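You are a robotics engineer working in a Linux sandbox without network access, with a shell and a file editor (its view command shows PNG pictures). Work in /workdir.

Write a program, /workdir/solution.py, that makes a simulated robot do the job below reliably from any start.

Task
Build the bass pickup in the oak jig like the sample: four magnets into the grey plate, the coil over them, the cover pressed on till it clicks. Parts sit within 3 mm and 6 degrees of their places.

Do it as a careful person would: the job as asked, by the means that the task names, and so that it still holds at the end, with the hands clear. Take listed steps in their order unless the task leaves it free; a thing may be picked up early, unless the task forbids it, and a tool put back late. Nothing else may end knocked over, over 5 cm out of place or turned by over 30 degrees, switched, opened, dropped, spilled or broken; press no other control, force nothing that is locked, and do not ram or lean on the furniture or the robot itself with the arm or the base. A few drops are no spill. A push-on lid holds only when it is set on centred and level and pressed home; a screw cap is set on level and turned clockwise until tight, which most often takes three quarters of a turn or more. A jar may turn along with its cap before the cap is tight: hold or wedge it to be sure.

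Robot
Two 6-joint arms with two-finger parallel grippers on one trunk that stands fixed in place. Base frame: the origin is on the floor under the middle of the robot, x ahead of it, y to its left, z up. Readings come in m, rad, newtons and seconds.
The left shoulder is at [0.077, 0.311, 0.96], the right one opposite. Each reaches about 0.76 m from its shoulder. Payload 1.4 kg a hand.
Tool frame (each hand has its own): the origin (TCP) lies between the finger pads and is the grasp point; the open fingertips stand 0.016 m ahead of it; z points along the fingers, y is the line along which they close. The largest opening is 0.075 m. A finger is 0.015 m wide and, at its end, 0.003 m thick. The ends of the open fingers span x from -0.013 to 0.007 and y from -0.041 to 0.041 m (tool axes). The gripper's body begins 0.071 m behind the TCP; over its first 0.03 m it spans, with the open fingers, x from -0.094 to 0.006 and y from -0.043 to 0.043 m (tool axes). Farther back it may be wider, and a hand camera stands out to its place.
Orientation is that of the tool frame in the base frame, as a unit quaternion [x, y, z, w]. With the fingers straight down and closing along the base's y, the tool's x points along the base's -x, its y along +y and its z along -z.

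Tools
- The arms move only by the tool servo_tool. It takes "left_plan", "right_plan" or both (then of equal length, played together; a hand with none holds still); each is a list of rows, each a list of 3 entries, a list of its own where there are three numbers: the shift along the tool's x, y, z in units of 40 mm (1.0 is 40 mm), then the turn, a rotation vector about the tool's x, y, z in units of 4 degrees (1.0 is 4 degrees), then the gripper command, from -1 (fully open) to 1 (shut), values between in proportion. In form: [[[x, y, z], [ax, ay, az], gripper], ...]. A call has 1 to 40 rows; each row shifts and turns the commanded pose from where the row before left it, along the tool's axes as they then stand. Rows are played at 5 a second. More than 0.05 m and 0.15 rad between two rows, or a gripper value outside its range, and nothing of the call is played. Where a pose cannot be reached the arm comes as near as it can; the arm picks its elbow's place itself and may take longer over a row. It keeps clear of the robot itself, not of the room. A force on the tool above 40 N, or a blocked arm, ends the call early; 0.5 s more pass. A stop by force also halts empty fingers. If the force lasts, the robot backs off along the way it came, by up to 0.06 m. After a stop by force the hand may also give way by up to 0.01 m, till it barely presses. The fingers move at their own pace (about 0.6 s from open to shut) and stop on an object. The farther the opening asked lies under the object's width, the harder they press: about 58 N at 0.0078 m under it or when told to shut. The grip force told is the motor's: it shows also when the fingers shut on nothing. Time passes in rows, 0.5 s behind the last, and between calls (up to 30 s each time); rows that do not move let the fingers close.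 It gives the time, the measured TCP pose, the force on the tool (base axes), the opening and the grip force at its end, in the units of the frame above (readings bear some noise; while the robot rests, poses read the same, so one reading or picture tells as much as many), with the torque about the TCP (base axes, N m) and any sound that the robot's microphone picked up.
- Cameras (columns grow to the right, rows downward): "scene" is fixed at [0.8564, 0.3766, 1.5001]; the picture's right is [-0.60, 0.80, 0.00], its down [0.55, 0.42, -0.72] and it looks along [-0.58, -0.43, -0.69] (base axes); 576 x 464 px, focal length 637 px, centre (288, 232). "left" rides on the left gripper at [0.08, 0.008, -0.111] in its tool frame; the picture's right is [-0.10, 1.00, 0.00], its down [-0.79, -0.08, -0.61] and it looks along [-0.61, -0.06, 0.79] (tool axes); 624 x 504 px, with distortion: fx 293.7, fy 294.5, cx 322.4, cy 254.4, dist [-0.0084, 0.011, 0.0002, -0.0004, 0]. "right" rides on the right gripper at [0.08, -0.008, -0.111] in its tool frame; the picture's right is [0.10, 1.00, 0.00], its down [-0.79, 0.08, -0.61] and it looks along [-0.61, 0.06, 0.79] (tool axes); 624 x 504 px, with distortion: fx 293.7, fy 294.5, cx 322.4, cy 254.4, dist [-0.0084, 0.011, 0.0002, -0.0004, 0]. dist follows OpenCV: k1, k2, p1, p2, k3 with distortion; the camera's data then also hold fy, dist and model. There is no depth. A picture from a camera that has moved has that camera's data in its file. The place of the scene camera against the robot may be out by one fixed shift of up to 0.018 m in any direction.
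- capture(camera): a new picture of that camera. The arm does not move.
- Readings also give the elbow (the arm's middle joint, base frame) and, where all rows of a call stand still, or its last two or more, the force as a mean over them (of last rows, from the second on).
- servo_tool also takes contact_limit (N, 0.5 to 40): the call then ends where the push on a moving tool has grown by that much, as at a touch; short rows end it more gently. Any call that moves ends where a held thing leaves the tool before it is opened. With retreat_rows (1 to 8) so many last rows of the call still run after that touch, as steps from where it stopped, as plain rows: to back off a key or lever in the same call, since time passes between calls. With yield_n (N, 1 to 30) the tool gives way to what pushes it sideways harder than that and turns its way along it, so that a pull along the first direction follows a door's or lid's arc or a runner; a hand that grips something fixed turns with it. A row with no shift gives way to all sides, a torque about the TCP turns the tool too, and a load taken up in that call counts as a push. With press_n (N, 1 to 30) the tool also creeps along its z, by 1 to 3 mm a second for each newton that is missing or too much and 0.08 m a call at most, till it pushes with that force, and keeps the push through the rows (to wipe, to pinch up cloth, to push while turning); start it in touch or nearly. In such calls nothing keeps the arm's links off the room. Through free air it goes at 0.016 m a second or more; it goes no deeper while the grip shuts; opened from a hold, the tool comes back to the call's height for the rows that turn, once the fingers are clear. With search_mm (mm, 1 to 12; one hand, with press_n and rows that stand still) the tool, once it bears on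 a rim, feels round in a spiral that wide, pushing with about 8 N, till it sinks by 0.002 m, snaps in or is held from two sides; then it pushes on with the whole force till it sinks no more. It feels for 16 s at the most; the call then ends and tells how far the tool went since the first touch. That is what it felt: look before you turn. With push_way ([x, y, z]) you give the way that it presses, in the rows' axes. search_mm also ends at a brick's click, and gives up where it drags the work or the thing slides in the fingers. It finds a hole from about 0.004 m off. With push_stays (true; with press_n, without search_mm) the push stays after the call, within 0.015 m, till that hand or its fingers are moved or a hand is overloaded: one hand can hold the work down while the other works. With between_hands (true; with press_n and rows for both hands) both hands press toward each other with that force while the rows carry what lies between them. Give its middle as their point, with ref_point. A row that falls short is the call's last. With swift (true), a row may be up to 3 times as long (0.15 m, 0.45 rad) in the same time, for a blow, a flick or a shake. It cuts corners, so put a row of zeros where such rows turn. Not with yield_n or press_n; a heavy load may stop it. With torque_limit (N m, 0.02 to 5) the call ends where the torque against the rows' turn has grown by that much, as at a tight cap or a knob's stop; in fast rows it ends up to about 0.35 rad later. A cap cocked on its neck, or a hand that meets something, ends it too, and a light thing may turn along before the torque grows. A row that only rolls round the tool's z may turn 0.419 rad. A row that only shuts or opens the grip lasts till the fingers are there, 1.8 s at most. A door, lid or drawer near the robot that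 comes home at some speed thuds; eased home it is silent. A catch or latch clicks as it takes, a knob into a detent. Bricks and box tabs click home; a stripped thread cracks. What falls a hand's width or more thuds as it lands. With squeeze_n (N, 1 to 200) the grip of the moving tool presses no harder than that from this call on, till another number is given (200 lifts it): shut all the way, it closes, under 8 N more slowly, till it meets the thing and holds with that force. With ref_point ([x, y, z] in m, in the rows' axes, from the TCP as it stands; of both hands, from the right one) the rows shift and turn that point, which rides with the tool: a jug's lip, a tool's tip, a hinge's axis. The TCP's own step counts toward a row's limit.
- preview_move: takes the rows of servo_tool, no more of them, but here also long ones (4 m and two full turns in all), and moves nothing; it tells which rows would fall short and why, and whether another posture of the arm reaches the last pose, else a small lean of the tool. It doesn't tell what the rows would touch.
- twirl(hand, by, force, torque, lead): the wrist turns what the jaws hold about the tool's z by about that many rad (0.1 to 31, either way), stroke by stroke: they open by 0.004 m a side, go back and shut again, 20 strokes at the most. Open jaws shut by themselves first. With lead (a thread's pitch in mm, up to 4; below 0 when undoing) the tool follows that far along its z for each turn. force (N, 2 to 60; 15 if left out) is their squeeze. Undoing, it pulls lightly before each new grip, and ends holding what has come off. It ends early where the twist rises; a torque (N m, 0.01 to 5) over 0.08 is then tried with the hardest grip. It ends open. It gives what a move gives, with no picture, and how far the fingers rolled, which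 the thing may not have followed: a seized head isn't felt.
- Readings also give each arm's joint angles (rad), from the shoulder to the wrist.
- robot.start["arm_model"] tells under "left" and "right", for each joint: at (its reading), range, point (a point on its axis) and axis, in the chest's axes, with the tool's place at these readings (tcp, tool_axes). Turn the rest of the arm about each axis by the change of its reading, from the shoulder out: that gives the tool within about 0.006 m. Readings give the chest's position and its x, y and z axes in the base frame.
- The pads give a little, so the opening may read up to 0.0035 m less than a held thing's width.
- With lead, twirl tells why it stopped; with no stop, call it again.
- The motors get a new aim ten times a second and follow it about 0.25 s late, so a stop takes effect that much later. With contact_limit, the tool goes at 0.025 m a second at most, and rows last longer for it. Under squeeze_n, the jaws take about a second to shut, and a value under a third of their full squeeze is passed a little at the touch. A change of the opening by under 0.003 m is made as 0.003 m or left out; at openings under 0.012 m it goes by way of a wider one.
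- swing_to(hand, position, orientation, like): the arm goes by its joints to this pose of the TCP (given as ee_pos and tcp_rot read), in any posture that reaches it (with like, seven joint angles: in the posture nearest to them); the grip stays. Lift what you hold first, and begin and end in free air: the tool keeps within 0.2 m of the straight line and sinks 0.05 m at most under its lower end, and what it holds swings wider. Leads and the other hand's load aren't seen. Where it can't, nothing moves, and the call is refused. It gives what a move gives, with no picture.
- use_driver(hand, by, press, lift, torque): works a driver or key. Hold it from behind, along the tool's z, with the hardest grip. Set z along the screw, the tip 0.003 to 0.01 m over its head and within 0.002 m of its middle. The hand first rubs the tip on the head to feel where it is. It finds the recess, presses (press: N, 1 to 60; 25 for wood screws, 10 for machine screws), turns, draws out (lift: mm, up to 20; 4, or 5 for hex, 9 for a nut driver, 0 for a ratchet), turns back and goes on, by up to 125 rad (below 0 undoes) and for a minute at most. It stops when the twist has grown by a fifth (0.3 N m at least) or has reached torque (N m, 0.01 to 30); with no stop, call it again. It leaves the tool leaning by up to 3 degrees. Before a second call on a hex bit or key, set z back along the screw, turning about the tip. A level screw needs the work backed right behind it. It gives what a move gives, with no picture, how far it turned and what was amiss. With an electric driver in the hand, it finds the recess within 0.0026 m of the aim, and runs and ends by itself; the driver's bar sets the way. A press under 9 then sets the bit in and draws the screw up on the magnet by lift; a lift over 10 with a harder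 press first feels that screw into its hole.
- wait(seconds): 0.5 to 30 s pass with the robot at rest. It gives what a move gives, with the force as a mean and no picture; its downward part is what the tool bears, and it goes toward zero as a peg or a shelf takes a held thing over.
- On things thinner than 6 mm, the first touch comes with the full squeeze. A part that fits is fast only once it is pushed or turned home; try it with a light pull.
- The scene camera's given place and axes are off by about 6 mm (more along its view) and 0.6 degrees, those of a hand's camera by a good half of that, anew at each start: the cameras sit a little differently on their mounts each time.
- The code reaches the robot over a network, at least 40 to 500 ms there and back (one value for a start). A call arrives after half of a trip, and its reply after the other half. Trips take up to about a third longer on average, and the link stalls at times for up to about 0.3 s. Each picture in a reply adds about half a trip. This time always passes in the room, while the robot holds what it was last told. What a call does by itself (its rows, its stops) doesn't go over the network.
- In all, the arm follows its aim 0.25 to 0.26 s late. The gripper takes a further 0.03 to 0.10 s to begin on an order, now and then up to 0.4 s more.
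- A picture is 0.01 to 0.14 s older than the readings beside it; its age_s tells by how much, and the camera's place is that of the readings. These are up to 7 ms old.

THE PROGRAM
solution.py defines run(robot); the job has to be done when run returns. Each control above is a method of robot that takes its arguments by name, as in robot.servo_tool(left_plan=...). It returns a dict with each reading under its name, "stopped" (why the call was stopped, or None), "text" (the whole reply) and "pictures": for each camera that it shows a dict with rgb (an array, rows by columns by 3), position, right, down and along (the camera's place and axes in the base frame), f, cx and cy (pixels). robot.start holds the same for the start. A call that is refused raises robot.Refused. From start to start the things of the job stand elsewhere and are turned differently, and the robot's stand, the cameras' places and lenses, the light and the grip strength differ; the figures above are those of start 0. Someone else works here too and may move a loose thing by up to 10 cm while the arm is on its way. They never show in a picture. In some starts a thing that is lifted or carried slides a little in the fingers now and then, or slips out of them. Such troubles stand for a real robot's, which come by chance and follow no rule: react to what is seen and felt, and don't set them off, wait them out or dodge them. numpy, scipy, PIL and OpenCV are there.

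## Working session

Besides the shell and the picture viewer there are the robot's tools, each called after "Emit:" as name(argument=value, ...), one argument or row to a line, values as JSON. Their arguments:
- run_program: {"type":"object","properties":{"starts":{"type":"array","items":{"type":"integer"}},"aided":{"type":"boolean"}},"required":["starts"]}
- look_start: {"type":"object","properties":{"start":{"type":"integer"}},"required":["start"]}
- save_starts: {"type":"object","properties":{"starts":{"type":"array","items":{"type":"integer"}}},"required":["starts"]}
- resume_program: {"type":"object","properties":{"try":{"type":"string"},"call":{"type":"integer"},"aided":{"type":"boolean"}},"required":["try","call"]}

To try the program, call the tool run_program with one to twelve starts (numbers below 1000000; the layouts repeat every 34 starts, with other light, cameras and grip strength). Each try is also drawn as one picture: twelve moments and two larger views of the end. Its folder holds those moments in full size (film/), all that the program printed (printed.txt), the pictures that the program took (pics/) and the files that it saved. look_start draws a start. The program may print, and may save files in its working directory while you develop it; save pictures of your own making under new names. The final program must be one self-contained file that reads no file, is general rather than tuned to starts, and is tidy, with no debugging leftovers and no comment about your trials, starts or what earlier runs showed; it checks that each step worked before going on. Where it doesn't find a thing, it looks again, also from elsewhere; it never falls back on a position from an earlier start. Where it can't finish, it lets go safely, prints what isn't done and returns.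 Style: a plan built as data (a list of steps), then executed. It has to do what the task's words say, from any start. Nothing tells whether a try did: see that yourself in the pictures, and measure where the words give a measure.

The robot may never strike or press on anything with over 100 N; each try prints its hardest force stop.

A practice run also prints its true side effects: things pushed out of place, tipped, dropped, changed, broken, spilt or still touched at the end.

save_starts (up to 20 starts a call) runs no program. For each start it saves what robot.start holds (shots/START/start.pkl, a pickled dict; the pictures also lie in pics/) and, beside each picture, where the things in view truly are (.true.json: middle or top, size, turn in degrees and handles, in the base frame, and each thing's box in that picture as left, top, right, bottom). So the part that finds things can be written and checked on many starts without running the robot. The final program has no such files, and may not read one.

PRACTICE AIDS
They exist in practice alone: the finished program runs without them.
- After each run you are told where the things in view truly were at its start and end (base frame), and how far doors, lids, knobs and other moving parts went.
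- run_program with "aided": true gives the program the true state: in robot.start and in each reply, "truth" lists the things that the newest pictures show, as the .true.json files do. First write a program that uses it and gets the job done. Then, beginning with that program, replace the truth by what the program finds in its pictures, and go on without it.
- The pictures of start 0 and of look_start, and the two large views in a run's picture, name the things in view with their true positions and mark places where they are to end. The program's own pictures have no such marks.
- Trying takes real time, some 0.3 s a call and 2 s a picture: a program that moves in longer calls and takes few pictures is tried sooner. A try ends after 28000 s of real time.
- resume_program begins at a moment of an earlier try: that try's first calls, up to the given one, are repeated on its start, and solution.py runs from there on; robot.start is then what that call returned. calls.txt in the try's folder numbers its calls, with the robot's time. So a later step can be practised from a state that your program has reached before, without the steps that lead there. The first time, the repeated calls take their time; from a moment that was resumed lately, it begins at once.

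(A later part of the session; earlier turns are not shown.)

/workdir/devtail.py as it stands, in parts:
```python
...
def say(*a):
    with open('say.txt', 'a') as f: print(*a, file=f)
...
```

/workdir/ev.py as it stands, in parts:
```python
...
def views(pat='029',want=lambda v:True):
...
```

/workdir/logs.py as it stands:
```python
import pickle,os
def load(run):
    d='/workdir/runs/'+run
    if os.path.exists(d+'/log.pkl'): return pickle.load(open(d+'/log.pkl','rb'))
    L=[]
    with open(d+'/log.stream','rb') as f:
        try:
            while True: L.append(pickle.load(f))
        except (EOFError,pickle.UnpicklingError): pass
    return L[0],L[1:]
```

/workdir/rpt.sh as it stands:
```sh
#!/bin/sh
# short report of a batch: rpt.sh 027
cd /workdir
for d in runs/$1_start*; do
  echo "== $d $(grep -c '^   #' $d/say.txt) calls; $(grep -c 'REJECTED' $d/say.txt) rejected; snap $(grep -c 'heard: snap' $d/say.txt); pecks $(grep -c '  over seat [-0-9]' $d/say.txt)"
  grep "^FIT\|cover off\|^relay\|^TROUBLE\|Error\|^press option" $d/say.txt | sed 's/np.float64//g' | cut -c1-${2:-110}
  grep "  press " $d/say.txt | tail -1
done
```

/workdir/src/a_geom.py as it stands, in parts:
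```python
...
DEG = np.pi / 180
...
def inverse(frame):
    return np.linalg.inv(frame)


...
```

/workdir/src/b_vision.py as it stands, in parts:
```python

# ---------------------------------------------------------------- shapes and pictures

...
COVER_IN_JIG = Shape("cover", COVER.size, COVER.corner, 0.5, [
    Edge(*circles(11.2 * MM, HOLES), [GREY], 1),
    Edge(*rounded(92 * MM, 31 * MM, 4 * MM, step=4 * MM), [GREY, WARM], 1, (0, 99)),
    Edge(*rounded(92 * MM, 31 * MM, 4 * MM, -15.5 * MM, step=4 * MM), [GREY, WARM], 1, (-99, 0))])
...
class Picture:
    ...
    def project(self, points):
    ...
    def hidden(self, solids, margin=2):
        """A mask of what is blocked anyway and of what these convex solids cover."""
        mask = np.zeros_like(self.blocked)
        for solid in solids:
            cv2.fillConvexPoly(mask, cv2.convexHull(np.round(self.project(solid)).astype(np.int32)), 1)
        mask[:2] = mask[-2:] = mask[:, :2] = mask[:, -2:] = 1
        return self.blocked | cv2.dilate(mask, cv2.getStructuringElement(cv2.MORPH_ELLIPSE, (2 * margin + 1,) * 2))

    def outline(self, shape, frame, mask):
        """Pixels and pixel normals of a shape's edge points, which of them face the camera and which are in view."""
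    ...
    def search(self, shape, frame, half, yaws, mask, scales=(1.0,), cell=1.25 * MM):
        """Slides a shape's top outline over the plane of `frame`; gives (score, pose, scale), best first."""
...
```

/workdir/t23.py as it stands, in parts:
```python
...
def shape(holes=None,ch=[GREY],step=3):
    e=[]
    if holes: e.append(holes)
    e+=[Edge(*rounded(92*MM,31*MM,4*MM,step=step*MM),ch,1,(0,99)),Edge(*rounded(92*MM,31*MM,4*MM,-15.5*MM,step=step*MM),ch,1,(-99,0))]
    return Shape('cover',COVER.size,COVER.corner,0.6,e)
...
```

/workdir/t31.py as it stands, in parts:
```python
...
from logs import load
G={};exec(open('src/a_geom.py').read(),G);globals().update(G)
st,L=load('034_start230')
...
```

```bash
cd /workdir && ./rpt.sh 035 100 | grep -v "^press option\|FIT magnet"; grep -c "second look" runs/035*/say.txt
```

```text
== runs/035_start230 397 calls; 0 rejected; snap 1; pecks 11
FIT coil coil left cost 0.46 0.01 0.32 lean 30 yaws -115 90 tilt 0 0 0.039 0.039
FIT cover cover left cost 0.50 -0.12 0.05 lean -30 yaws -43 -90 tilt 0 0 0.045 0.045
  cover off 0.7353447642613056
  press 23 [1.51, 0.3, 22.3] [-0.27  1.6  -8.67]
== runs/035_start238 461 calls; 0 rejected; snap 1; pecks 14
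FIT coil coil right cost 1.06 -0.06 0.07 lean -40 yaws 58 87 tilt 0 0 0.039 0.039
FIT cover cover left cost 1.67 -0.08 0.70 lean -40 yaws -75 -93 tilt 0 4 0.045 0.045
  cover off 1.2454107385199782
  press 23 [-3.3, -1.43, 22.27] [ 2.93  2.66 -6.1 ]
== runs/035_start239 343 calls; 0 rejected; snap 1; pecks 7
FIT coil coil right cost -0.09 -0.08 -0.06 lean 0 yaws 75 88 tilt 0 0 0.039 0.039
FIT cover cover right cost -0.11 -0.12 -0.06 lean 0 yaws 100 88 tilt 0 0 0.045 0.045
  cover off 0.5684398712990346
  press 23 [-3.6, -2.13, 20.82] [ 0.22  1.39 -4.6 ]
== runs/035_start240 527 calls; 2 rejected; snap 1; pecks 13
TROUBLE a cover is no longer where it was
FIT coil coil left cost 1.27 -0.06 0.29 lean -40 yaws 13 -90 tilt 0 4 0.039 0.039
FIT cover cover left cost 1.32 -0.08 0.55 lean -40 yaws 50 -91 tilt 0 4 0.045 0.045
  cover off 2.953032099919723
FIT cover cover right cost 1.52 0.32 0.27 lean -40 yaws 89 89 tilt -4 -4 0.045 0.045
  cover off 0.5856960787798345
  cover off 0.5856960787798345
  press 23 [-0.15, -0.22, 22.92] [-2.17  1.07 -6.67]
== runs/035_start241 500 calls; 6 rejected; snap 1; pecks 8
relay 1.3392210839588823 0.628981578939566 [0.4  0.1  0.81]
FIT coil coil right cost 0.83 -0.03 0.52 lean 30 yaws -59 -91 tilt 0 0 0.039 0.039
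TROUBLE the coil is no longer where it was
FIT coil coil right cost 1.52 0.54 0.52 lean 30 yaws -60 -91 tilt 4 0 0.039 0.039
FIT cover cover right cost 0.84 -0.12 0.10 lean -40 yaws 7 89 tilt 0 0 0.045 0.045
  cover off 1.8947681769553577
FIT cover cover right cost 0.96 0.09 0.07 lean -40 yaws 89 89 tilt 0 0 0.045 0.045
  cover off 1.931575295396228
TROUBLE the cover is not centred on the magnets
  cover off 1.6532106059633953
TROUBLE the right arm was stopped on its way
FIT cover cover right cost 1.34 0.94 0.53 lean 30 yaws -93 -91 tilt 0 0 0.045 0.045
  cover off 0.23091257046071167
  cover off 0.23091257046071167
  press 23 [-6.86, -3.43, 21.59] [-0.39  2.93 -5.8 ]
== runs/035_start242 357 calls; 0 rejected; snap 1; pecks 12
FIT coil coil left cost 0.38 -0.07 -0.07 lean -20 yaws -26 -90 tilt 0 0 0.039 0.039
FIT cover cover right cost 0.08 -0.11 -0.07 lean 0 yaws 86 90 tilt 0 0 0.045 0.045
  cover off 0.6410718569168578
  press 25 [-0.22, -1.06, 24.96] [ 0.48  1.93 -6.81]
== runs/035_start243 544 calls; 19 rejected; snap 1; pecks 10
TROUBLE a cover is no longer where it was
FIT coil coil right cost -0.10 -0.07 -0.06 lean 5 yaws 61 -92 tilt 0 0 0.039 0.039
FIT cover cover right cost 0.18 -0.07 -0.07 lean -20 yaws 1 88 tilt 0 0 0.045 0.045
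  cover off 2.8489824060671154
FIT cover cover right cost -0.12 -0.07 -0.07 lean 15 yaws -92 -92 tilt 0 0 0.045 0.045
  cover off 1.7060026431635427
TROUBLE the cover is not centred on the magnets
  cover off 1.6336720950654984
TROUBLE the right arm was stopped on its way
FIT cover cover right cost -0.07 -0.06 -0.06 lean 5 yaws -92 -92 tilt 0 0 0.045 0.045
TROUBLE the cover is no longer where it was
FIT cover cover right cost 0.10 -0.09 -0.09 lean 30 yaws -92 -92 tilt 0 0 0.045 0.045
TROUBLE the cover is no longer where it was
FIT cover cover right cost 0.22 0.03 0.03 lean -5 yaws -92 -92 tilt 0 0 0.045 0.045
  cover off 0.18192905121091618
  cover off 0.18192905121091618
  press 23 [-6.36, -2.47, 20.62] [-0.91 -1.39 -6.72]
runs/035_start230/say.txt:0
runs/035_start238/say.txt:0
runs/035_start239/say.txt:0
runs/035_start240/say.txt:0
runs/035_start241/say.txt:1
runs/035_start242/say.txt:0
runs/035_start243/say.txt:2
```

```bash
cd /workdir && cat t21.py | head -20; for s in 240 241 243; do f=runs/035_start$s/say.txt; echo "== $s"; n=$(grep -n "^FIT cover" $f | head -1 | cut -d: -f1); tail -n +$n $f | awk '/TRUE/{t=$0; next} /^   #/{c=$1} /^FIT|over seat|cover off|TROUBLE|  press |fitted cover|  seat /{match(t,/cover \[[^]]*\] y[-0-9]* t[0-9]*/); print c, substr($0,1,80), "|", substr(t,RSTART,RLENGTH)}' ; done
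```

```text
import sys
from logs import load
st,L=load(sys.argv[1])
last=None
for i,x in enumerate(L):
    r=x[2]
    if x[0]=='capture' and isinstance(r,dict) and i+1>=int(sys.argv[2]):
        T=[t for t in r.get('truth',[]) if t['name'] in('rod magnet','copper coil','black pickup cover') and t['centre'][2]>0.82]
        s=' '.join('%s(%.1f,%.1f,%.1f t%.1f)'%(t['name'].split()[-1][:3],*[c*1000 for c in t['centre']],t['tilt']) for t in sorted(T,key=lambda t:(t['name'],t['centre'][1])))
        if s!=last and (len(sys.argv)<4 or sys.argv[3] in s): print(i+1,s)
        last=s
== 240
 FIT cover cover left cost 1.32 -0.08 0.55 lean -40 yaws 50 -91 tilt 0 4 0.045 0. | 
#416   seat [-0.14 -5.36  2.46  0.69 -0.23  0.99] | 
#438   over seat 2.482983546169963 [-0.15 -0.22  3.57] | cover [534, -1, 831] y-90 t5
#443   fitted cover True [-2.45  1.02 17.  ] 0.2 | cover [536, 0, 830] y-90 t0
#443   cover off 2.953032099919723 | cover [536, 0, 830] y-90 t0
#443 FIT cover cover right cost 1.52 0.32 0.27 lean -40 yaws 89 89 tilt -4 -4 0.045 0 | cover [536, 0, 830] y-90 t0
#457   seat [-1.42  4.79 -2.07 -2.59 -0.45 -2.24] | cover [536, 0, 830] y-90 t0
#472   over seat 12.674274074953628 [-0.14 -0.1  13.75] | cover [534, 2, 841] y-90 t0
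#500   over seat 0.9517188373533091 [ 0.25 -0.84  2.04] | cover [534, 1, 830] y-90 t1
#505   fitted cover True [-0.03  0.31 17.  ] -0.1 | cover [534, 1, 830] y-90 t0
#505   cover off 0.5856960787798345 | cover [534, 1, 830] y-90 t0
#505   cover off 0.5856960787798345 | cover [534, 1, 830] y-90 t0
#520   press 10 [-0.13, -0.57, 9.41] [ 0.62  0.73 -2.02] | cover [534, 1, 830] y-90 t0
#521   press 16 [0.97, 0.37, 16.28] [-1.48 -0.6  -3.04] | cover [534, 1, 830] y-90 t0
#522   press 20 [-5.48, -3.68, 18.46] [-0.08 -0.07 -3.9 ] | cover [534, 1, 830] y-90 t0
#523   press 23 [-0.15, -0.22, 22.92] [-2.17  1.07 -6.67] | cover [534, 1, 830] y-90 t0
== 241
 FIT cover cover right cost 0.84 -0.12 0.10 lean -40 yaws 7 89 tilt 0 0 0.045 0.0 | 
#329   seat [-2.46  1.02  1.35 -0.23  0.67 -0.1 ] | 
#361   over seat 2.639888755272229 [0.32 0.78 2.64] | cover [535, -47, 831] y-90 t0
#366   fitted cover True [ 2.59 -0.03 17.  ] -0.4 | 
#366   cover off 1.8947681769553577 | 
#366 FIT cover cover right cost 0.96 0.09 0.07 lean -40 yaws 89 89 tilt 0 0 0.045 0.0 | 
#378   seat [-0.8   2.03 -3.07 -2.53 -1.46 -0.27] | 
#404   over seat 2.0552905347011077 [-0.73  0.96  2.06] | cover [534, -47, 831] y-90 t1
#409   fitted cover True [ 2.49  0.96 17.  ] -0.5 | cover [534, -47, 831] y-91 t0
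#409   cover off 1.931575295396228 | cover [534, -47, 831] y-91 t0
#409 TROUBLE the cover is not centred on the magnets | cover [534, -47, 831] y-91 t0
#414   cover off 1.6532106059633953 | cover [534, -47, 831] y-91 t0
#425   press 10 [-5.64, -3.1, 8.43] [-2.11 -0.38 -1.16] | cover [534, -47, 831] y-91 t0
#426   press 16 [-3.0, -1.51, 15.47] [-2.42 -0.52 -2.13] | cover [534, -47, 831] y-91 t0
#427   press 20 [-5.45, -2.96, 18.49] [-3.27 -0.99 -4.11] | cover [534, -47, 831] y-91 t0
#428   press 23 [-4.74, -2.24, 22.4] [-2.56 -0.65 -3.89] | cover [534, -47, 831] y-91 t0
#429   press 25 [-2.25, -0.35, 24.82] [-3.18  1.29 -6.53] | cover [534, -47, 831] y-91 t0
#431 TROUBLE the right arm was stopped on its way | cover [534, -47, 831] y-91 t0
#439 FIT cover cover right cost 1.34 0.94 0.53 lean 30 yaws -93 -91 tilt 0 0 0.045 0. | cover [535, -49, 831] y-92 t1
#455   seat [ 2.32 -3.22  1.52  0.34 -0.86  0.14] | cover [535, -49, 831] y-92 t1
#475   over seat 1.4394550007002402 [-0.06  0.75  1.44] | cover [535, -50, 830] y-90 t1
#480   fitted cover True [ 0.61  0.28 17.  ] -0.3 | cover [535, -50, 830] y-90 t0
#480   cover off 0.23091257046071167 | cover [535, -50, 830] y-90 t0
#480   cover off 0.23091257046071167 | cover [535, -50, 830] y-90 t0
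#493   press 10 [1.35, 0.44, 9.54] [-0.13  1.45 -1.82] | cover [535, -50, 830] y-90 t0
#494   press 16 [2.01, 1.17, 16.37] [-0.29  1.16 -3.24] | cover [535, -50, 830] y-90 t0
#495   press 20 [-3.3, -1.44, 19.44] [ 0.16  1.89 -4.07] | cover [535, -50, 830] y-90 t0
#496   press 23 [-6.86, -3.43, 21.59] [-0.39  2.93 -5.8 ] | cover [535, -50, 830] y-90 t0
== 243
 FIT cover cover right cost 0.18 -0.07 -0.07 lean -20 yaws 1 88 tilt 0 0 0.045 0. | 
#294   seat [-0.07 -0.13 -0.66 -1.29 -0.36 -0.53] | 
#317   over seat 12.495438951334167 [-1.08 -0.4  12.5 ] | cover [533, -149, 841] y-90 t1
#342   over seat 11.746649244945976 [ 1.5   0.37 11.75] | cover [536, -148, 841] y-90 t1
#364   over seat 1.756134862965386 [0.85 1.95 1.76] | cover [535, -147, 831] y-90 t1
#369   fitted cover True [ 3.05  0.24 17.  ] 0.0 | cover [535, -147, 831] y-90 t0
#369   cover off 2.8489824060671154 | cover [535, -147, 831] y-90 t0
#369 FIT cover cover right cost -0.12 -0.07 -0.07 lean 15 yaws -92 -92 tilt 0 0 0.045 | cover [535, -147, 831] y-90 t0
#381   seat [-7.71 -1.36 -0.6   0.64 -0.54 -2.02] | cover [535, -147, 831] y-90 t0
#404   over seat 0.9484078775370279 [-0.75  1.57  0.95] | cover [533, -148, 831] y-90 t0
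#409   fitted cover True [ 1.91  1.22 17.  ] 0.1 | cover [533, -148, 831] y-90 t2
#409   cover off 1.7060026431635427 | cover [533, -148, 831] y-90 t2
#409 TROUBLE the cover is not centred on the magnets | cover [533, -148, 831] y-90 t2
#414   cover off 1.6336720950654984 | cover [533, -148, 831] y-90 t2
#429   press 10 [-6.09, -2.97, 6.73] [-0.2  -0.11 -1.37] | cover [533, -148, 831] y-90 t2
#430   press 16 [-4.0, -1.93, 14.21] [-0.49  0.44 -4.07] | cover [533, -148, 831] y-90 t2
#431   press 20 [-1.52, -1.03, 19.33] [ 0.15  0.97 -5.76] | cover [533, -148, 831] y-90 t2
#432   press 23 [1.12, -0.34, 22.46] [-0.15  1.84 -7.52] | cover [533, -148, 831] y-90 t2
#433   press 25 [3.86, 0.37, 25.53] [-0.14  2.35 -8.35] | cover [533, -148, 831] y-90 t2
#435 TROUBLE the right arm was stopped on its way | cover [533, -148, 831] y-90 t2
#442 FIT cover cover right cost -0.07 -0.06 -0.06 lean 5 yaws -92 -92 tilt 0 0 0.045  | cover [535, -150, 831] y-90 t1
#451 TROUBLE the cover is no longer where it was | cover [535, -150, 831] y-90 t1
#458 FIT cover cover right cost 0.10 -0.09 -0.09 lean 30 yaws -92 -92 tilt 0 0 0.045  | cover [535, -150, 831] y-90 t1
#467 TROUBLE the cover is no longer where it was | cover [535, -150, 831] y-90 t1
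#474 FIT cover cover right cost 0.22 0.03 0.03 lean -5 yaws -92 -92 tilt 0 0 0.045 0. | cover [535, -150, 831] y-90 t1
#486   seat [-1.32 -1.79  2.56 -0.67 -0.94  1.02] | cover [535, -150, 831] y-90 t1
#517   over seat 0.7835861983065076 [-0.16  1.72  0.78] | cover [535, -150, 831] y-90 t1
#522   fitted cover True [ 0.4   0.13 17.  ] -0.1 | cover [535, -150, 830] y-90 t0
#522   cover off 0.18192905121091618 | cover [535, -150, 830] y-90 t0
#522   cover off 0.18192905121091618 | cover [535, -150, 830] y-90 t0
#537   press 10 [-4.18, -1.34, 8.09] [-0.61 -1.96 -2.06] | cover [535, -150, 830] y-90 t0
#538   press 16 [-6.72, -2.28, 13.87] [-0.74 -1.77 -3.95] | cover [535, -150, 830] y-90 t0
#539   press 20 [-0.53, -0.23, 19.62] [-0.78 -1.74 -5.8 ] | cover [535, -150, 830] y-90 t0
#540   press 23 [-6.36, -2.47, 20.62] [-0.91 -1.39 -6.72] | cover [535, -150, 830] y-90 t0
```

```bash
cd /workdir && cat > crop.py <<'EOF'
import sys,numpy as np,cv2
from logs import load
G={};exec(open('src/a_geom.py').read()+open('src/b_vision.py').read(),G)
# crop.py out cols half scale run:call ...  (centred on the true cover/plate)
tiles=[];cache={}
half,scale=int(sys.argv[3]),float(sys.argv[4])
for a in sys.argv[5:]:
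    run,i=a.split(':');i=int(i)
    if run not in cache: cache={run:load(run)}
    st,L=cache[run]
    while L[i-1][0]!='capture': i-=1
    r=L[i-1][2];p=list(r['pictures'].values())[0]
    t=[t for t in r['truth'] if t['name']=='black pickup cover']
    if t:
        b=t[0].get('box') or t[0].get('boxes');b=list(b.values())[0] if isinstance(b,dict) else b
        c=(int((b[0]+b[2])/2),int((b[1]+b[3])/2));lab='%s %d %s'%(run[-3:],i,np.round(np.array(t[0]['centre'])*1000).astype(int).tolist())
    else: c=(312,170);lab='%s %d'%(run[-3:],i)
    im=cv2.copyMakeBorder(np.ascontiguousarray(p['rgb']),half,half,half,half,0)[c[1]:c[1]+2*half,c[0]:c[0]+2*half]
    im=cv2.resize(im,None,fx=scale,fy=scale,interpolation=cv2.INTER_CUBIC);cv2.putText(im,lab,(4,16),0,0.5,(255,0,0),1);tiles.append(im)
n=int(sys.argv[2]);tiles+=[tiles[0]*0]*(-len(tiles)%n)
cv2.imwrite('view/%s.png'%sys.argv[1],np.vstack([np.hstack(tiles[k:k+n]) for k in range(0,len(tiles),n)])[...,::-1])
EOF
python3 - <<'EOF'
from logs import load
st,L=load('035_start240');print([t for t in L[442][2]['truth'] if 'cover' in t['name']])
EOF
python3 crop.py a 4 85 2.2 035_start240:443 035_start240:505 035_start241:366 035_start241:409 035_start241:480 035_start243:369 035_start243:409 035_start243:522
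```

```text
[{'name': 'black pickup cover', 'centre': [0.536, 0.0, 0.83], 'size': [0.092, 0.031, 0.016], 'yaw': -90.0, 'tilt': 0, 'foot_top_z': [0.822, 0.838]}]Traceback (most recent call last):
  File "/workdir/crop.py", line 16, in <module>
    c=(int((b[0]+b[2])/2),int((b[1]+b[3])/2));lab='%s %d %s'%(run[-3:],i,np.round(np.array(t[0]['centre'])*1000).astype(int).tolist())
            ~^^^
TypeError: 'NoneType' object is not subscriptable
```

```bash
cd /workdir && python3 - <<'EOF'
s=open('crop.py').read()
a=s.index("        b=t[0].get('box')");b=s.index("lab='%s %d %s'")
s=s[:a]+"""        d=np.array(t[0]['centre'])-p['position'];z=d@p['along'];c=np.array([p['cx']+p['f']*(d@p['right'])/z,p['cy']+p['f']*(d@p['down'])/z])
        rgb=p['rgb'].astype(float);w=(rgb[...,0]-rgb[...,2]>55);yy,xx=np.mgrid[:w.shape[0],:w.shape[1]]
        for _ in range(3):
            m=w&(np.hypot(xx-c[0],yy-c[1])<95);c=np.array([xx[m].mean(),yy[m].mean()]) if m.any() else c
        c=c.astype(int);"""+s[b:]
open('crop.py','w').write(s)
EOF
python3 crop.py a 4 75 2.4 035_start240:443 035_start240:505 035_start241:366 035_start241:409 035_start241:480 035_start243:369 035_start243:409 035_start243:522
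```

```text
(no output)
```

View /workdir/view/a.png

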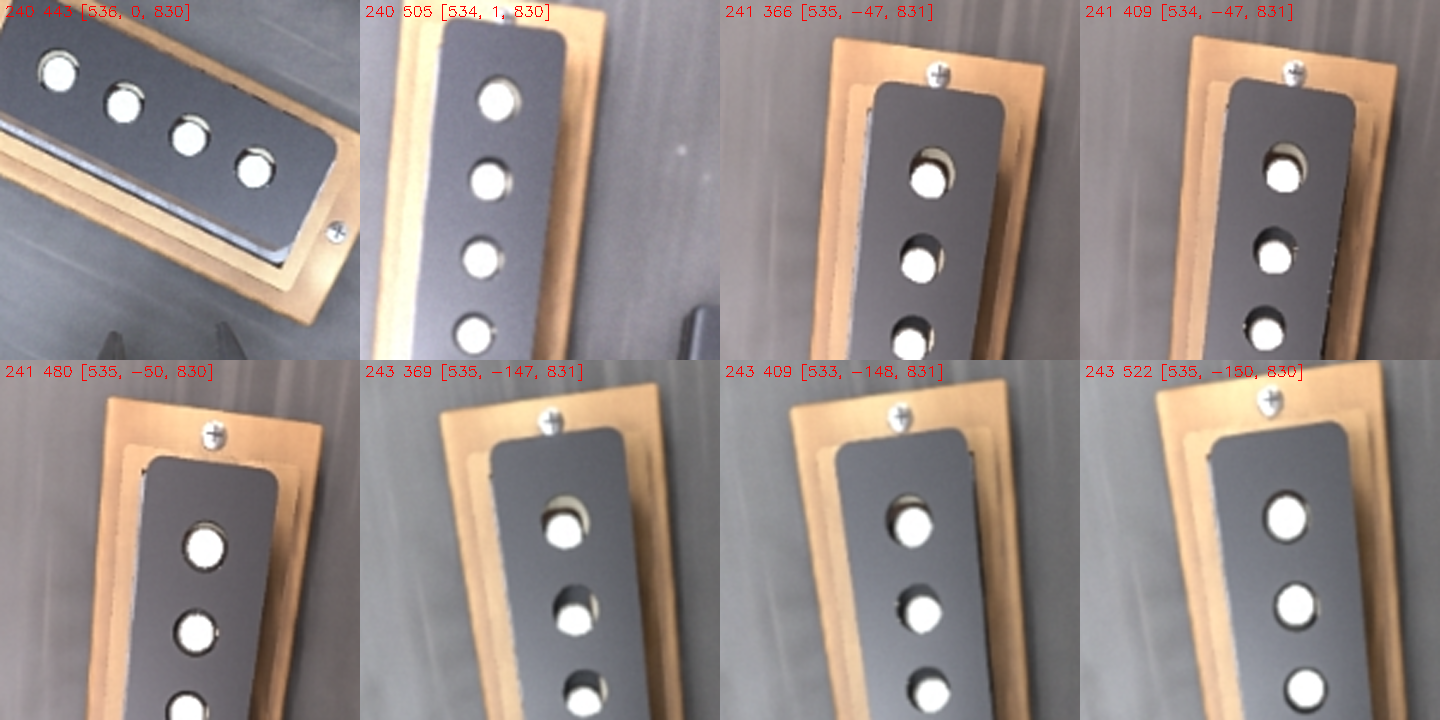

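```bash
cd /workdir && cat > t32.py <<'EOF'
import glob,re,sys,numpy as np
from logs import load
np.set_printoptions(suppress=True,linewidth=200,precision=1)
for d in sorted(sum([glob.glob('runs/%s_start*'%a) for a in sys.argv[1:]],[])):
    st,L=load(d[5:]);lines=open(d+'/say.txt').read().split('\n');call=0;part=None;aim=None;truth=''
    for l in lines:
        if l.startswith('   #'): call=int(l.split()[0][1:])
        if l.startswith('FIT'): part=l.split()[1];hand=l.split()[3];lean=re.search(r'lean (\S+)',l)[1]
        if 'TRUE' in l: truth=l
        if l.startswith('  aim'): aim=(call,np.array(re.search(r'\[(.*?)\]',l)[1].split(),float))
        if l.startswith('  over seat') and part=='cover' and float(l.split()[2])<6:
            m=np.array(re.search(r'\[(.*?)\]',l)[1].split(),float)
            q0=np.array(L[aim[0]-2][2][hand+'_joint angles']);q1=np.array(L[call-2][2][hand+'_joint angles'])
            tc=re.search(r'cover \[([^]]*)\]',truth);tp=re.search(r'plate \[([^]]*)\]',open(d+'/say.txt').read())
            tt=(np.array(eval(tc[1]))-np.array(eval(tp[1]))*[1,1,0]).tolist() if tc and tp else ''
            print(d[5:],hand[0],lean.rjust(3),'aim',aim[1][:2],'end',m,'dq',((q1-q0)*1000)[[0,1,3,4,5,6]].round(),'true',tt)
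EOF
python3 t32.py 033 034 035
```

```text
033_start221 l -20 aim [-0.1  0.5] end [0.2 0.3 2.1] dq [  2.  12.  43. -59.   2.   0.] true [-1, 0, 830]
033_start222 r  30 aim [0.2 0.2] end [0.6 1.8 2.2] dq [  0.  19.  46. -67.  -7.   0.] true [0, 3, 832]
033_start222 r  30 aim [-0.2  0.6] end [1.  1.4 2.7] dq [  0.  21.  31. -57.   0.   0.] true [-1, 0, 830]
033_start226 r  10 aim [ 0.2 -0.5] end [-0.4 -0.5  0.4] dq [  2.  26.  35. -56.   4.   0.] true [-1, 1, 830]
034_start223 r -15 aim [ 0.2 -0.1] end [ 0.1 -0.1  1.6] dq [  0.   8.  51. -63.   0.   0.] true [-1, 0, 830]
034_start228 r  25 aim [0.1 0.1] end [0.2 0.8 2. ] dq [  1.  15.  43. -65.  -2.   0.] true [0, 3, 831]
034_start229 l   0 aim [0.3 0.1] end [-0.4 -3.   1.5] dq [  3.  11.  49. -61.   0.   2.] true [-1, -1, 830]
034_start231 l -15 aim [-0.6 -0.5] end [-0.4 -0.7  1.4] dq [  2.   6.  57. -68.   2.   2.] true [-1, -1, 830]
034_start232 r   5 aim [-0.7 -0.4] end [0.1 1.2 1.3] dq [  2.  19.  40. -65.   0.   0.] true [-1, 0, 830]
034_start237 r -20 aim [-0.3 -0.7] end [ 0.6 -0.   1.1] dq [  0.  18.  33. -53.   0.   0.] true [0, 1, 830]
035_start238 l -40 aim [-0.2 -0.7] end [-0.7 -0.4  3.5] dq [  1.   2.  57. -65.   3.   0.] true [-1, -1, 831]
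035_start239 r   0 aim [ 0.1 -0.8] end [-0.6  0.3  1.6] dq [  4.   7.  54. -67.   0.   0.] true [-1, 1, 830]
035_start240 l -40 aim [0.3 0.3] end [-0.1 -0.2  3.6] dq [  4.   7.  51. -59.   3.   3.] true [-1, -1, 831]
035_start240 r -40 aim [ 0.3 -0.7] end [ 0.2 -0.8  2. ] dq [  2.   7.  60. -70.   2.   1.] true [-1, 1, 830]
035_start241 r -40 aim [-0.1 -0.3] end [0.3 0.8 2.6] dq [  1.  13.  45. -60.   0.   0.] true [0, 3, 831]
035_start241 r -40 aim [-0.4  0.4] end [-0.7  1.   2.1] dq [  2.   5.  60. -68.   2.   0.] true [-1, 3, 831]
035_start241 r  30 aim [0.3 0.1] end [-0.1  0.8  1.4] dq [  0.  23.  28. -50.  -2.   0.] true [0, 0, 830]
035_start242 r   0 aim [-0.1 -0.5] end [-0.3 -0.9  4.8] dq [  1.  12.  37. -47.   2.   2.] true [0, 0, 830]
035_start243 r -20 aim [0.6 0.3] end [0.8 1.9 1.8] dq [  3.   5.  61. -70.   2.   1.] true [0, 3, 831]
035_start243 r  15 aim [0.2 0.4] end [-0.8  1.6  0.9] dq [  2.  14.  46. -61.   0.   0.] true [-2, 2, 831]
035_start243 r  -5 aim [0.5 1. ] end [-0.2  1.7  0.8] dq [  0.   4.  62. -66.  -2.   2.] true [0, 0, 831]
```

```bash
cd /workdir && cat dump.py ev.py; sed -n 110,212p src/b_vision.py
```

```text
import sys,pickle,os,time
# dump.py RUN solution : replays a run and stores the state at every observe()
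run=sys.argv[1];sys.path.insert(0,'/workdir');from logs import load;st,L=load(run)
class End(BaseException): pass
class Fake:
    class Refused(Exception): pass
    start=st;i=0
    def __getattr__(s,name):
        def call(**kw):
            if s.i>=len(L): raise End('log ends')
            n,k,r=L[s.i];s.i+=1
            if n!=name: raise End(f'diverged at {s.i}: {n} vs {name}')
            if isinstance(r,str): raise s.Refused(r)
            return r
        return call
os.makedirs('/tmp/dmp%d'%os.getpid(),exist_ok=True);SOL=os.path.abspath(sys.argv[2]);os.chdir('/tmp/dmp%d'%os.getpid())
G={'__name__':'sol'};exec(compile(open(SOL).read(),'sol','exec'),G);G['say']=lambda *a:None
F=Fake();out=[];_o=G['Lookout'].observe
def observe(s,arm,*a,**k):
    v=_o(s,arm,*a,**k)
    out.append(dict(i=F.i,hand=arm.hand,camera=v.camera,tool=v.tool,mount=arm.calibration.mount.copy(),opening=arm.opening,jig=s.jig and s.jig.pose,anchored=s.jig in v.sightings,
      things=[(t.shape.name,t.pose) for t in s.things],fitted={k:t.pose for k,t in s.fitted.items()},caller=sys._getframe(1).f_code.co_name,
      load=arm.load and (arm.load.shape.name,arm.load.seat.copy(),None)))
    return v
G['Lookout'].observe=observe
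try: G['_run'](G['Tap'](F))
except End as e: print(e)
pickle.dump(out,open(f'/workdir/runs/{run}/views.pkl','wb'));print(run,len(out))
import pickle,glob,numpy as np
src=''.join(open(f).read() for f in sorted(glob.glob('/workdir/src/[a-g]_*.py')))
exec(compile(src,'src','exec'));say=lambda *a:None
np.set_printoptions(precision=2,suppress=True,linewidth=200)
NAMES={'magnet':'rod magnet','coil':'copper coil','cover':'black pickup cover'}
SH={'magnet':MAGNET,'coil':COIL,'cover':COVER,'jig':JIG,'sample':SAMPLE}
class Blk:
    def __init__(s,v): s.opening=v['opening'];s.calibration=type('C',(),{'mount':v['mount']})
def views(pat='029',want=lambda v:True):
    for d in sorted(glob.glob('/workdir/runs/%s*/views.pkl'%pat)):
        V=pickle.load(open(d,'rb'));from logs import load;st,L=load(d.split('/')[-2])
        for v in V:
            if not want(v): continue
            r=L[v['i']-1][2];p=Picture(r['pictures'][v['hand']]);Arm.block(Blk(v),p)
            v['run']=d.split('/')[-2];yield v,p,r.get('truth',[])
        del L

class Picture:
    """One camera picture with its lens.  All points are given in the camera's frame."""

    def __init__(self, data):
        self.rgb = data["rgb"]
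        self.focal = np.array([data["f"], data.get("fy", data["f"])])
        self.centre = np.array([data["cx"], data["cy"]])
        self.bend = np.array(data.get("dist", np.zeros(5)))
        axes = np.array([data["right"], data["down"], data["along"]]).T
        self.told = pose(data["position"], Rotation.from_matrix(axes).as_rotvec())
        self.blocked = np.zeros(self.rgb.shape[:2], np.uint8)

    @property
    @functools.lru_cache(maxsize=3)
    def channels(self):
        red, green, blue = cv2.split(self.rgb.astype(np.float32))
        return np.dstack([(red + green + blue) / 3, blue, red - blue, 100 * (red + 20) / (blue + 20)])

    def project(self, points):
        depth = np.maximum(points[..., 2], 0.01)
        x, y = points[..., 0] / depth, points[..., 1] / depth
        k1, k2, p1, p2, k3 = self.bend
        r2 = np.minimum(x * x + y * y, 4)
        gain = 1 + r2 * (k1 + r2 * (k2 + r2 * k3))
        return np.stack([x * gain + 2 * p1 * x * y + p2 * (r2 + 2 * x * x),
                         y * gain + 2 * p2 * x * y + p1 * (r2 + 2 * y * y)], -1) * self.focal + self.centre

    @staticmethod
    def sample(image, pixels, outside=0, blend=cv2.INTER_LINEAR):
        flat = pixels.reshape(-1, pixels.shape[-2], 2).astype(np.float32)
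        return cv2.remap(image, flat, None, blend, borderValue=outside).reshape(pixels.shape[:-1] + image.shape[2:])

    def hidden(self, solids, margin=2):
        """A mask of what is blocked anyway and of what these convex solids cover."""
        mask = np.zeros_like(self.blocked)
        for solid in solids:
            cv2.fillConvexPoly(mask, cv2.convexHull(np.round(self.project(solid)).astype(np.int32)), 1)
        mask[:2] = mask[-2:] = mask[:, :2] = mask[:, -2:] = 1
        return self.blocked | cv2.dilate(mask, cv2.getStructuringElement(cv2.MORPH_ELLIPSE, (2 * margin + 1,) * 2))

    def outline(self, shape, frame, mask):
        """Pixels and pixel normals of a shape's edge points, which of them face the camera and which are in view."""
        points = apply(frame, shape.points)
        normals = shape.normals @ frame[:3, :3].T
        along = np.cross(points if shape.name == "fingers" else frame[:3, 2], normals)
        pixels = self.project(points)
        run = self.project(points + 1e-4 * along) - pixels
        across = run[:, ::-1] * [1, -1] / np.maximum(np.linalg.norm(run, axis=1, keepdims=True), 1e-12)
        across *= np.sign(np.sum((self.project(points + 1e-4 * normals) - pixels) * across, 1, keepdims=True))
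        slant = np.sum(points * normals, 1) / np.maximum(np.abs(points @ frame[:3, 2]), 0.01)
        facing = (slant > shape.slant[0]) & (slant < shape.slant[1])
        return pixels, across, facing, facing & (self.sample(mask, pixels, 1, cv2.INTER_NEAREST) == 0)

    def steps(self, shape, pixels, across, reach):
        """How far along each normal the expected step lies, and its height."""
        run = np.arange(-reach - 1.5, reach + 1.51, 0.5)
        strip = (pixels[:, None] + run[:, None] * across[:, None]
                 + np.multiply.outer([-1, 0, 1], across[:, None, ::-1] * [1, -1]))
        profile = self.sample(self.channels, strip, 0, cv2.INTER_CUBIC).mean(0)
        rise = (profile[:, 4:] + profile[:, 3:-1] - profile[:, 1:-3] - profile[:, :-4]) / 3
        sign = shape.sign[:, None, None]
        rise = np.where(sign == 0, np.abs(rise), sign * rise)
        rise = np.where(shape.uses[:, None], rise, -np.inf).max(-1)
        peak = (rise[:, 1:-1] >= rise[:, :-2]) & (rise[:, 1:-1] >= rise[:, 2:])
        best = (rise[:, 1:-1] * peak * np.exp(-0.5 * (run[3:-3] / reach) ** 2)).argmax(1)
        rows = np.arange(len(best))
        before, top, after = (rise[rows, best + i] for i in range(3))
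        offset = run[best + 3] + 0.5 * np.clip(0.5 * (before - after) / np.minimum(before - 2 * top + after, -1e-6), -1, 1)
        return offset, top * peak[rows, best]

    def fit(self, shape, frame, doubt, mask, reach=4.0, faint=4.0):
        """Fits a shape's outline, starting from a pose that is good to about `doubt` (a six-vector)."""
        lines = np.eye(shape.line.max() + 1)[shape.line]
        nudges = motion(1e-5 * np.eye(6))
        start, widths = frame, np.zeros(lines.shape[1])
        for span in np.geomspace(reach, 1.5, 4):
            pixels, across, facing, visible = self.outline(shape, frame, mask)
            offset, height = self.steps(shape, pixels, across, np.ceil(span))
            used = visible & (height > faint)
            if used.sum() < 6:
                return Sighting(start, np.zeros((6, 6)), np.zeros(6), visible.sum() / facing.sum(), 0.0)
            moved = self.project(apply(frame @ nudges, shape.points))
            slope = np.c_[np.sum((moved - pixels) * across, -1).T / 1e-5, lines][used]
            firm = 1 / np.r_[doubt, np.full(len(widths), 0.4)]
            strayed = np.r_[as_six(inverse(start) @ frame), 0 * widths]
            change = np.r_[np.zeros(6), widths]
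            for scale in span * np.array([1, 0.5, 0.3, 0.2, 0.2]):
                weight = 1 / np.hypot(1, (slope @ change - offset[used]) / scale) / max(0.45, span / 3)
                change = np.linalg.lstsq(np.vstack([slope * weight[:, None], np.diag(firm)]),
                                         np.r_[offset[used] * weight, -strayed * firm], rcond=None)[0]
            frame, widths = frame @ motion(change[:6]), change[6:]
        misfit = slope @ change - offset[used]
        system = np.vstack([np.c_[slope[:, 6:], slope[:, :6], misfit] * weight[:, None],
                            np.c_[np.diag(firm[6:]), np.zeros((len(widths), 6)), widths * firm[6:]]])
        reduced = np.linalg.qr(system, mode="r")[len(widths):len(widths) + 6, len(widths):]
        return Sighting(frame, reduced[:, :6], reduced[:, 6], visible.sum() / facing.sum(),
                        np.sum(np.abs(misfit) < 0.6) / visible.sum())

    def shades(self, frame, *radii):
        """The brightness on rings round the origin of a frame."""
        return self.sample(self.channels, self.project(apply(frame, np.multiply.outer(radii, circles(10 * MM)[1]))))[..., GREY]
```

```bash
cd /workdir && (for r in 035_start241 035_start243 035_start240 035_start238 034_start229; do python3 dump.py $r old/sol_${r:0:3}.py; done > /tmp/d1.txt 2>&1 &) ; for r in 035_start230 035_start239 035_start242 034_start228 034_start232; do python3 dump.py $r old/sol_${r:0:3}.py; done 2>&1 | grep -v "^the\|^a "; sleep 20; grep -v "^the\|^a " /tmp/d1.txt
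```

```text
035_start230 102
035_start239 94
035_start242 91
034_start228 110
034_start232 88
035_start241 129
035_start243 147
035_start240 140
035_start238 115
```

```bash
cd /workdir && cat > t33.py <<'EOF'
from ev import *
tiles=[];seen=set()
for v,p,truth in views('03[45]',lambda v:v['load'] and v['load'][0]=='cover' and v['caller']=='aim_at'):
    lean=round(np.arcsin(inverse(v['load'][1])[2,0])/DEG/5)*5
    if (v['run'],lean) in seen or len(tiles)>=12: continue
    seen.add((v['run'],lean))
    fr=inverse(v['mount'])@v['load'][1]
    px,ac,fa,vis=p.outline(COVER_IN_JIG,fr,p.hidden([]))
    c=p.project(fr[None,:3,3])[0].astype(int);l,t=c[0]-90,max(0,c[1]-135)
    im=cv2.resize(np.ascontiguousarray(p.rgb[t:t+180,l:l+180]),None,fx=2,fy=2,interpolation=cv2.INTER_CUBIC)
    for q in px[vis]: cv2.circle(im,tuple(((q-[l,t]+.5)*2-.5).round().astype(int).tolist()),0,(0,255,0),-1)
    cv2.putText(im,'%s %d lean %d'%(v['run'][-3:],v['i'],lean),(4,16),0,.5,(255,0,0),1);tiles.append(im)
tiles+=[tiles[0]*0]*(-len(tiles)%4)
cv2.imwrite('view/a.png',np.vstack([np.hstack(tiles[k:k+4]) for k in range(0,len(tiles),4)])[...,::-1])
EOF
python3 t33.py
```

```text
(no output)
```

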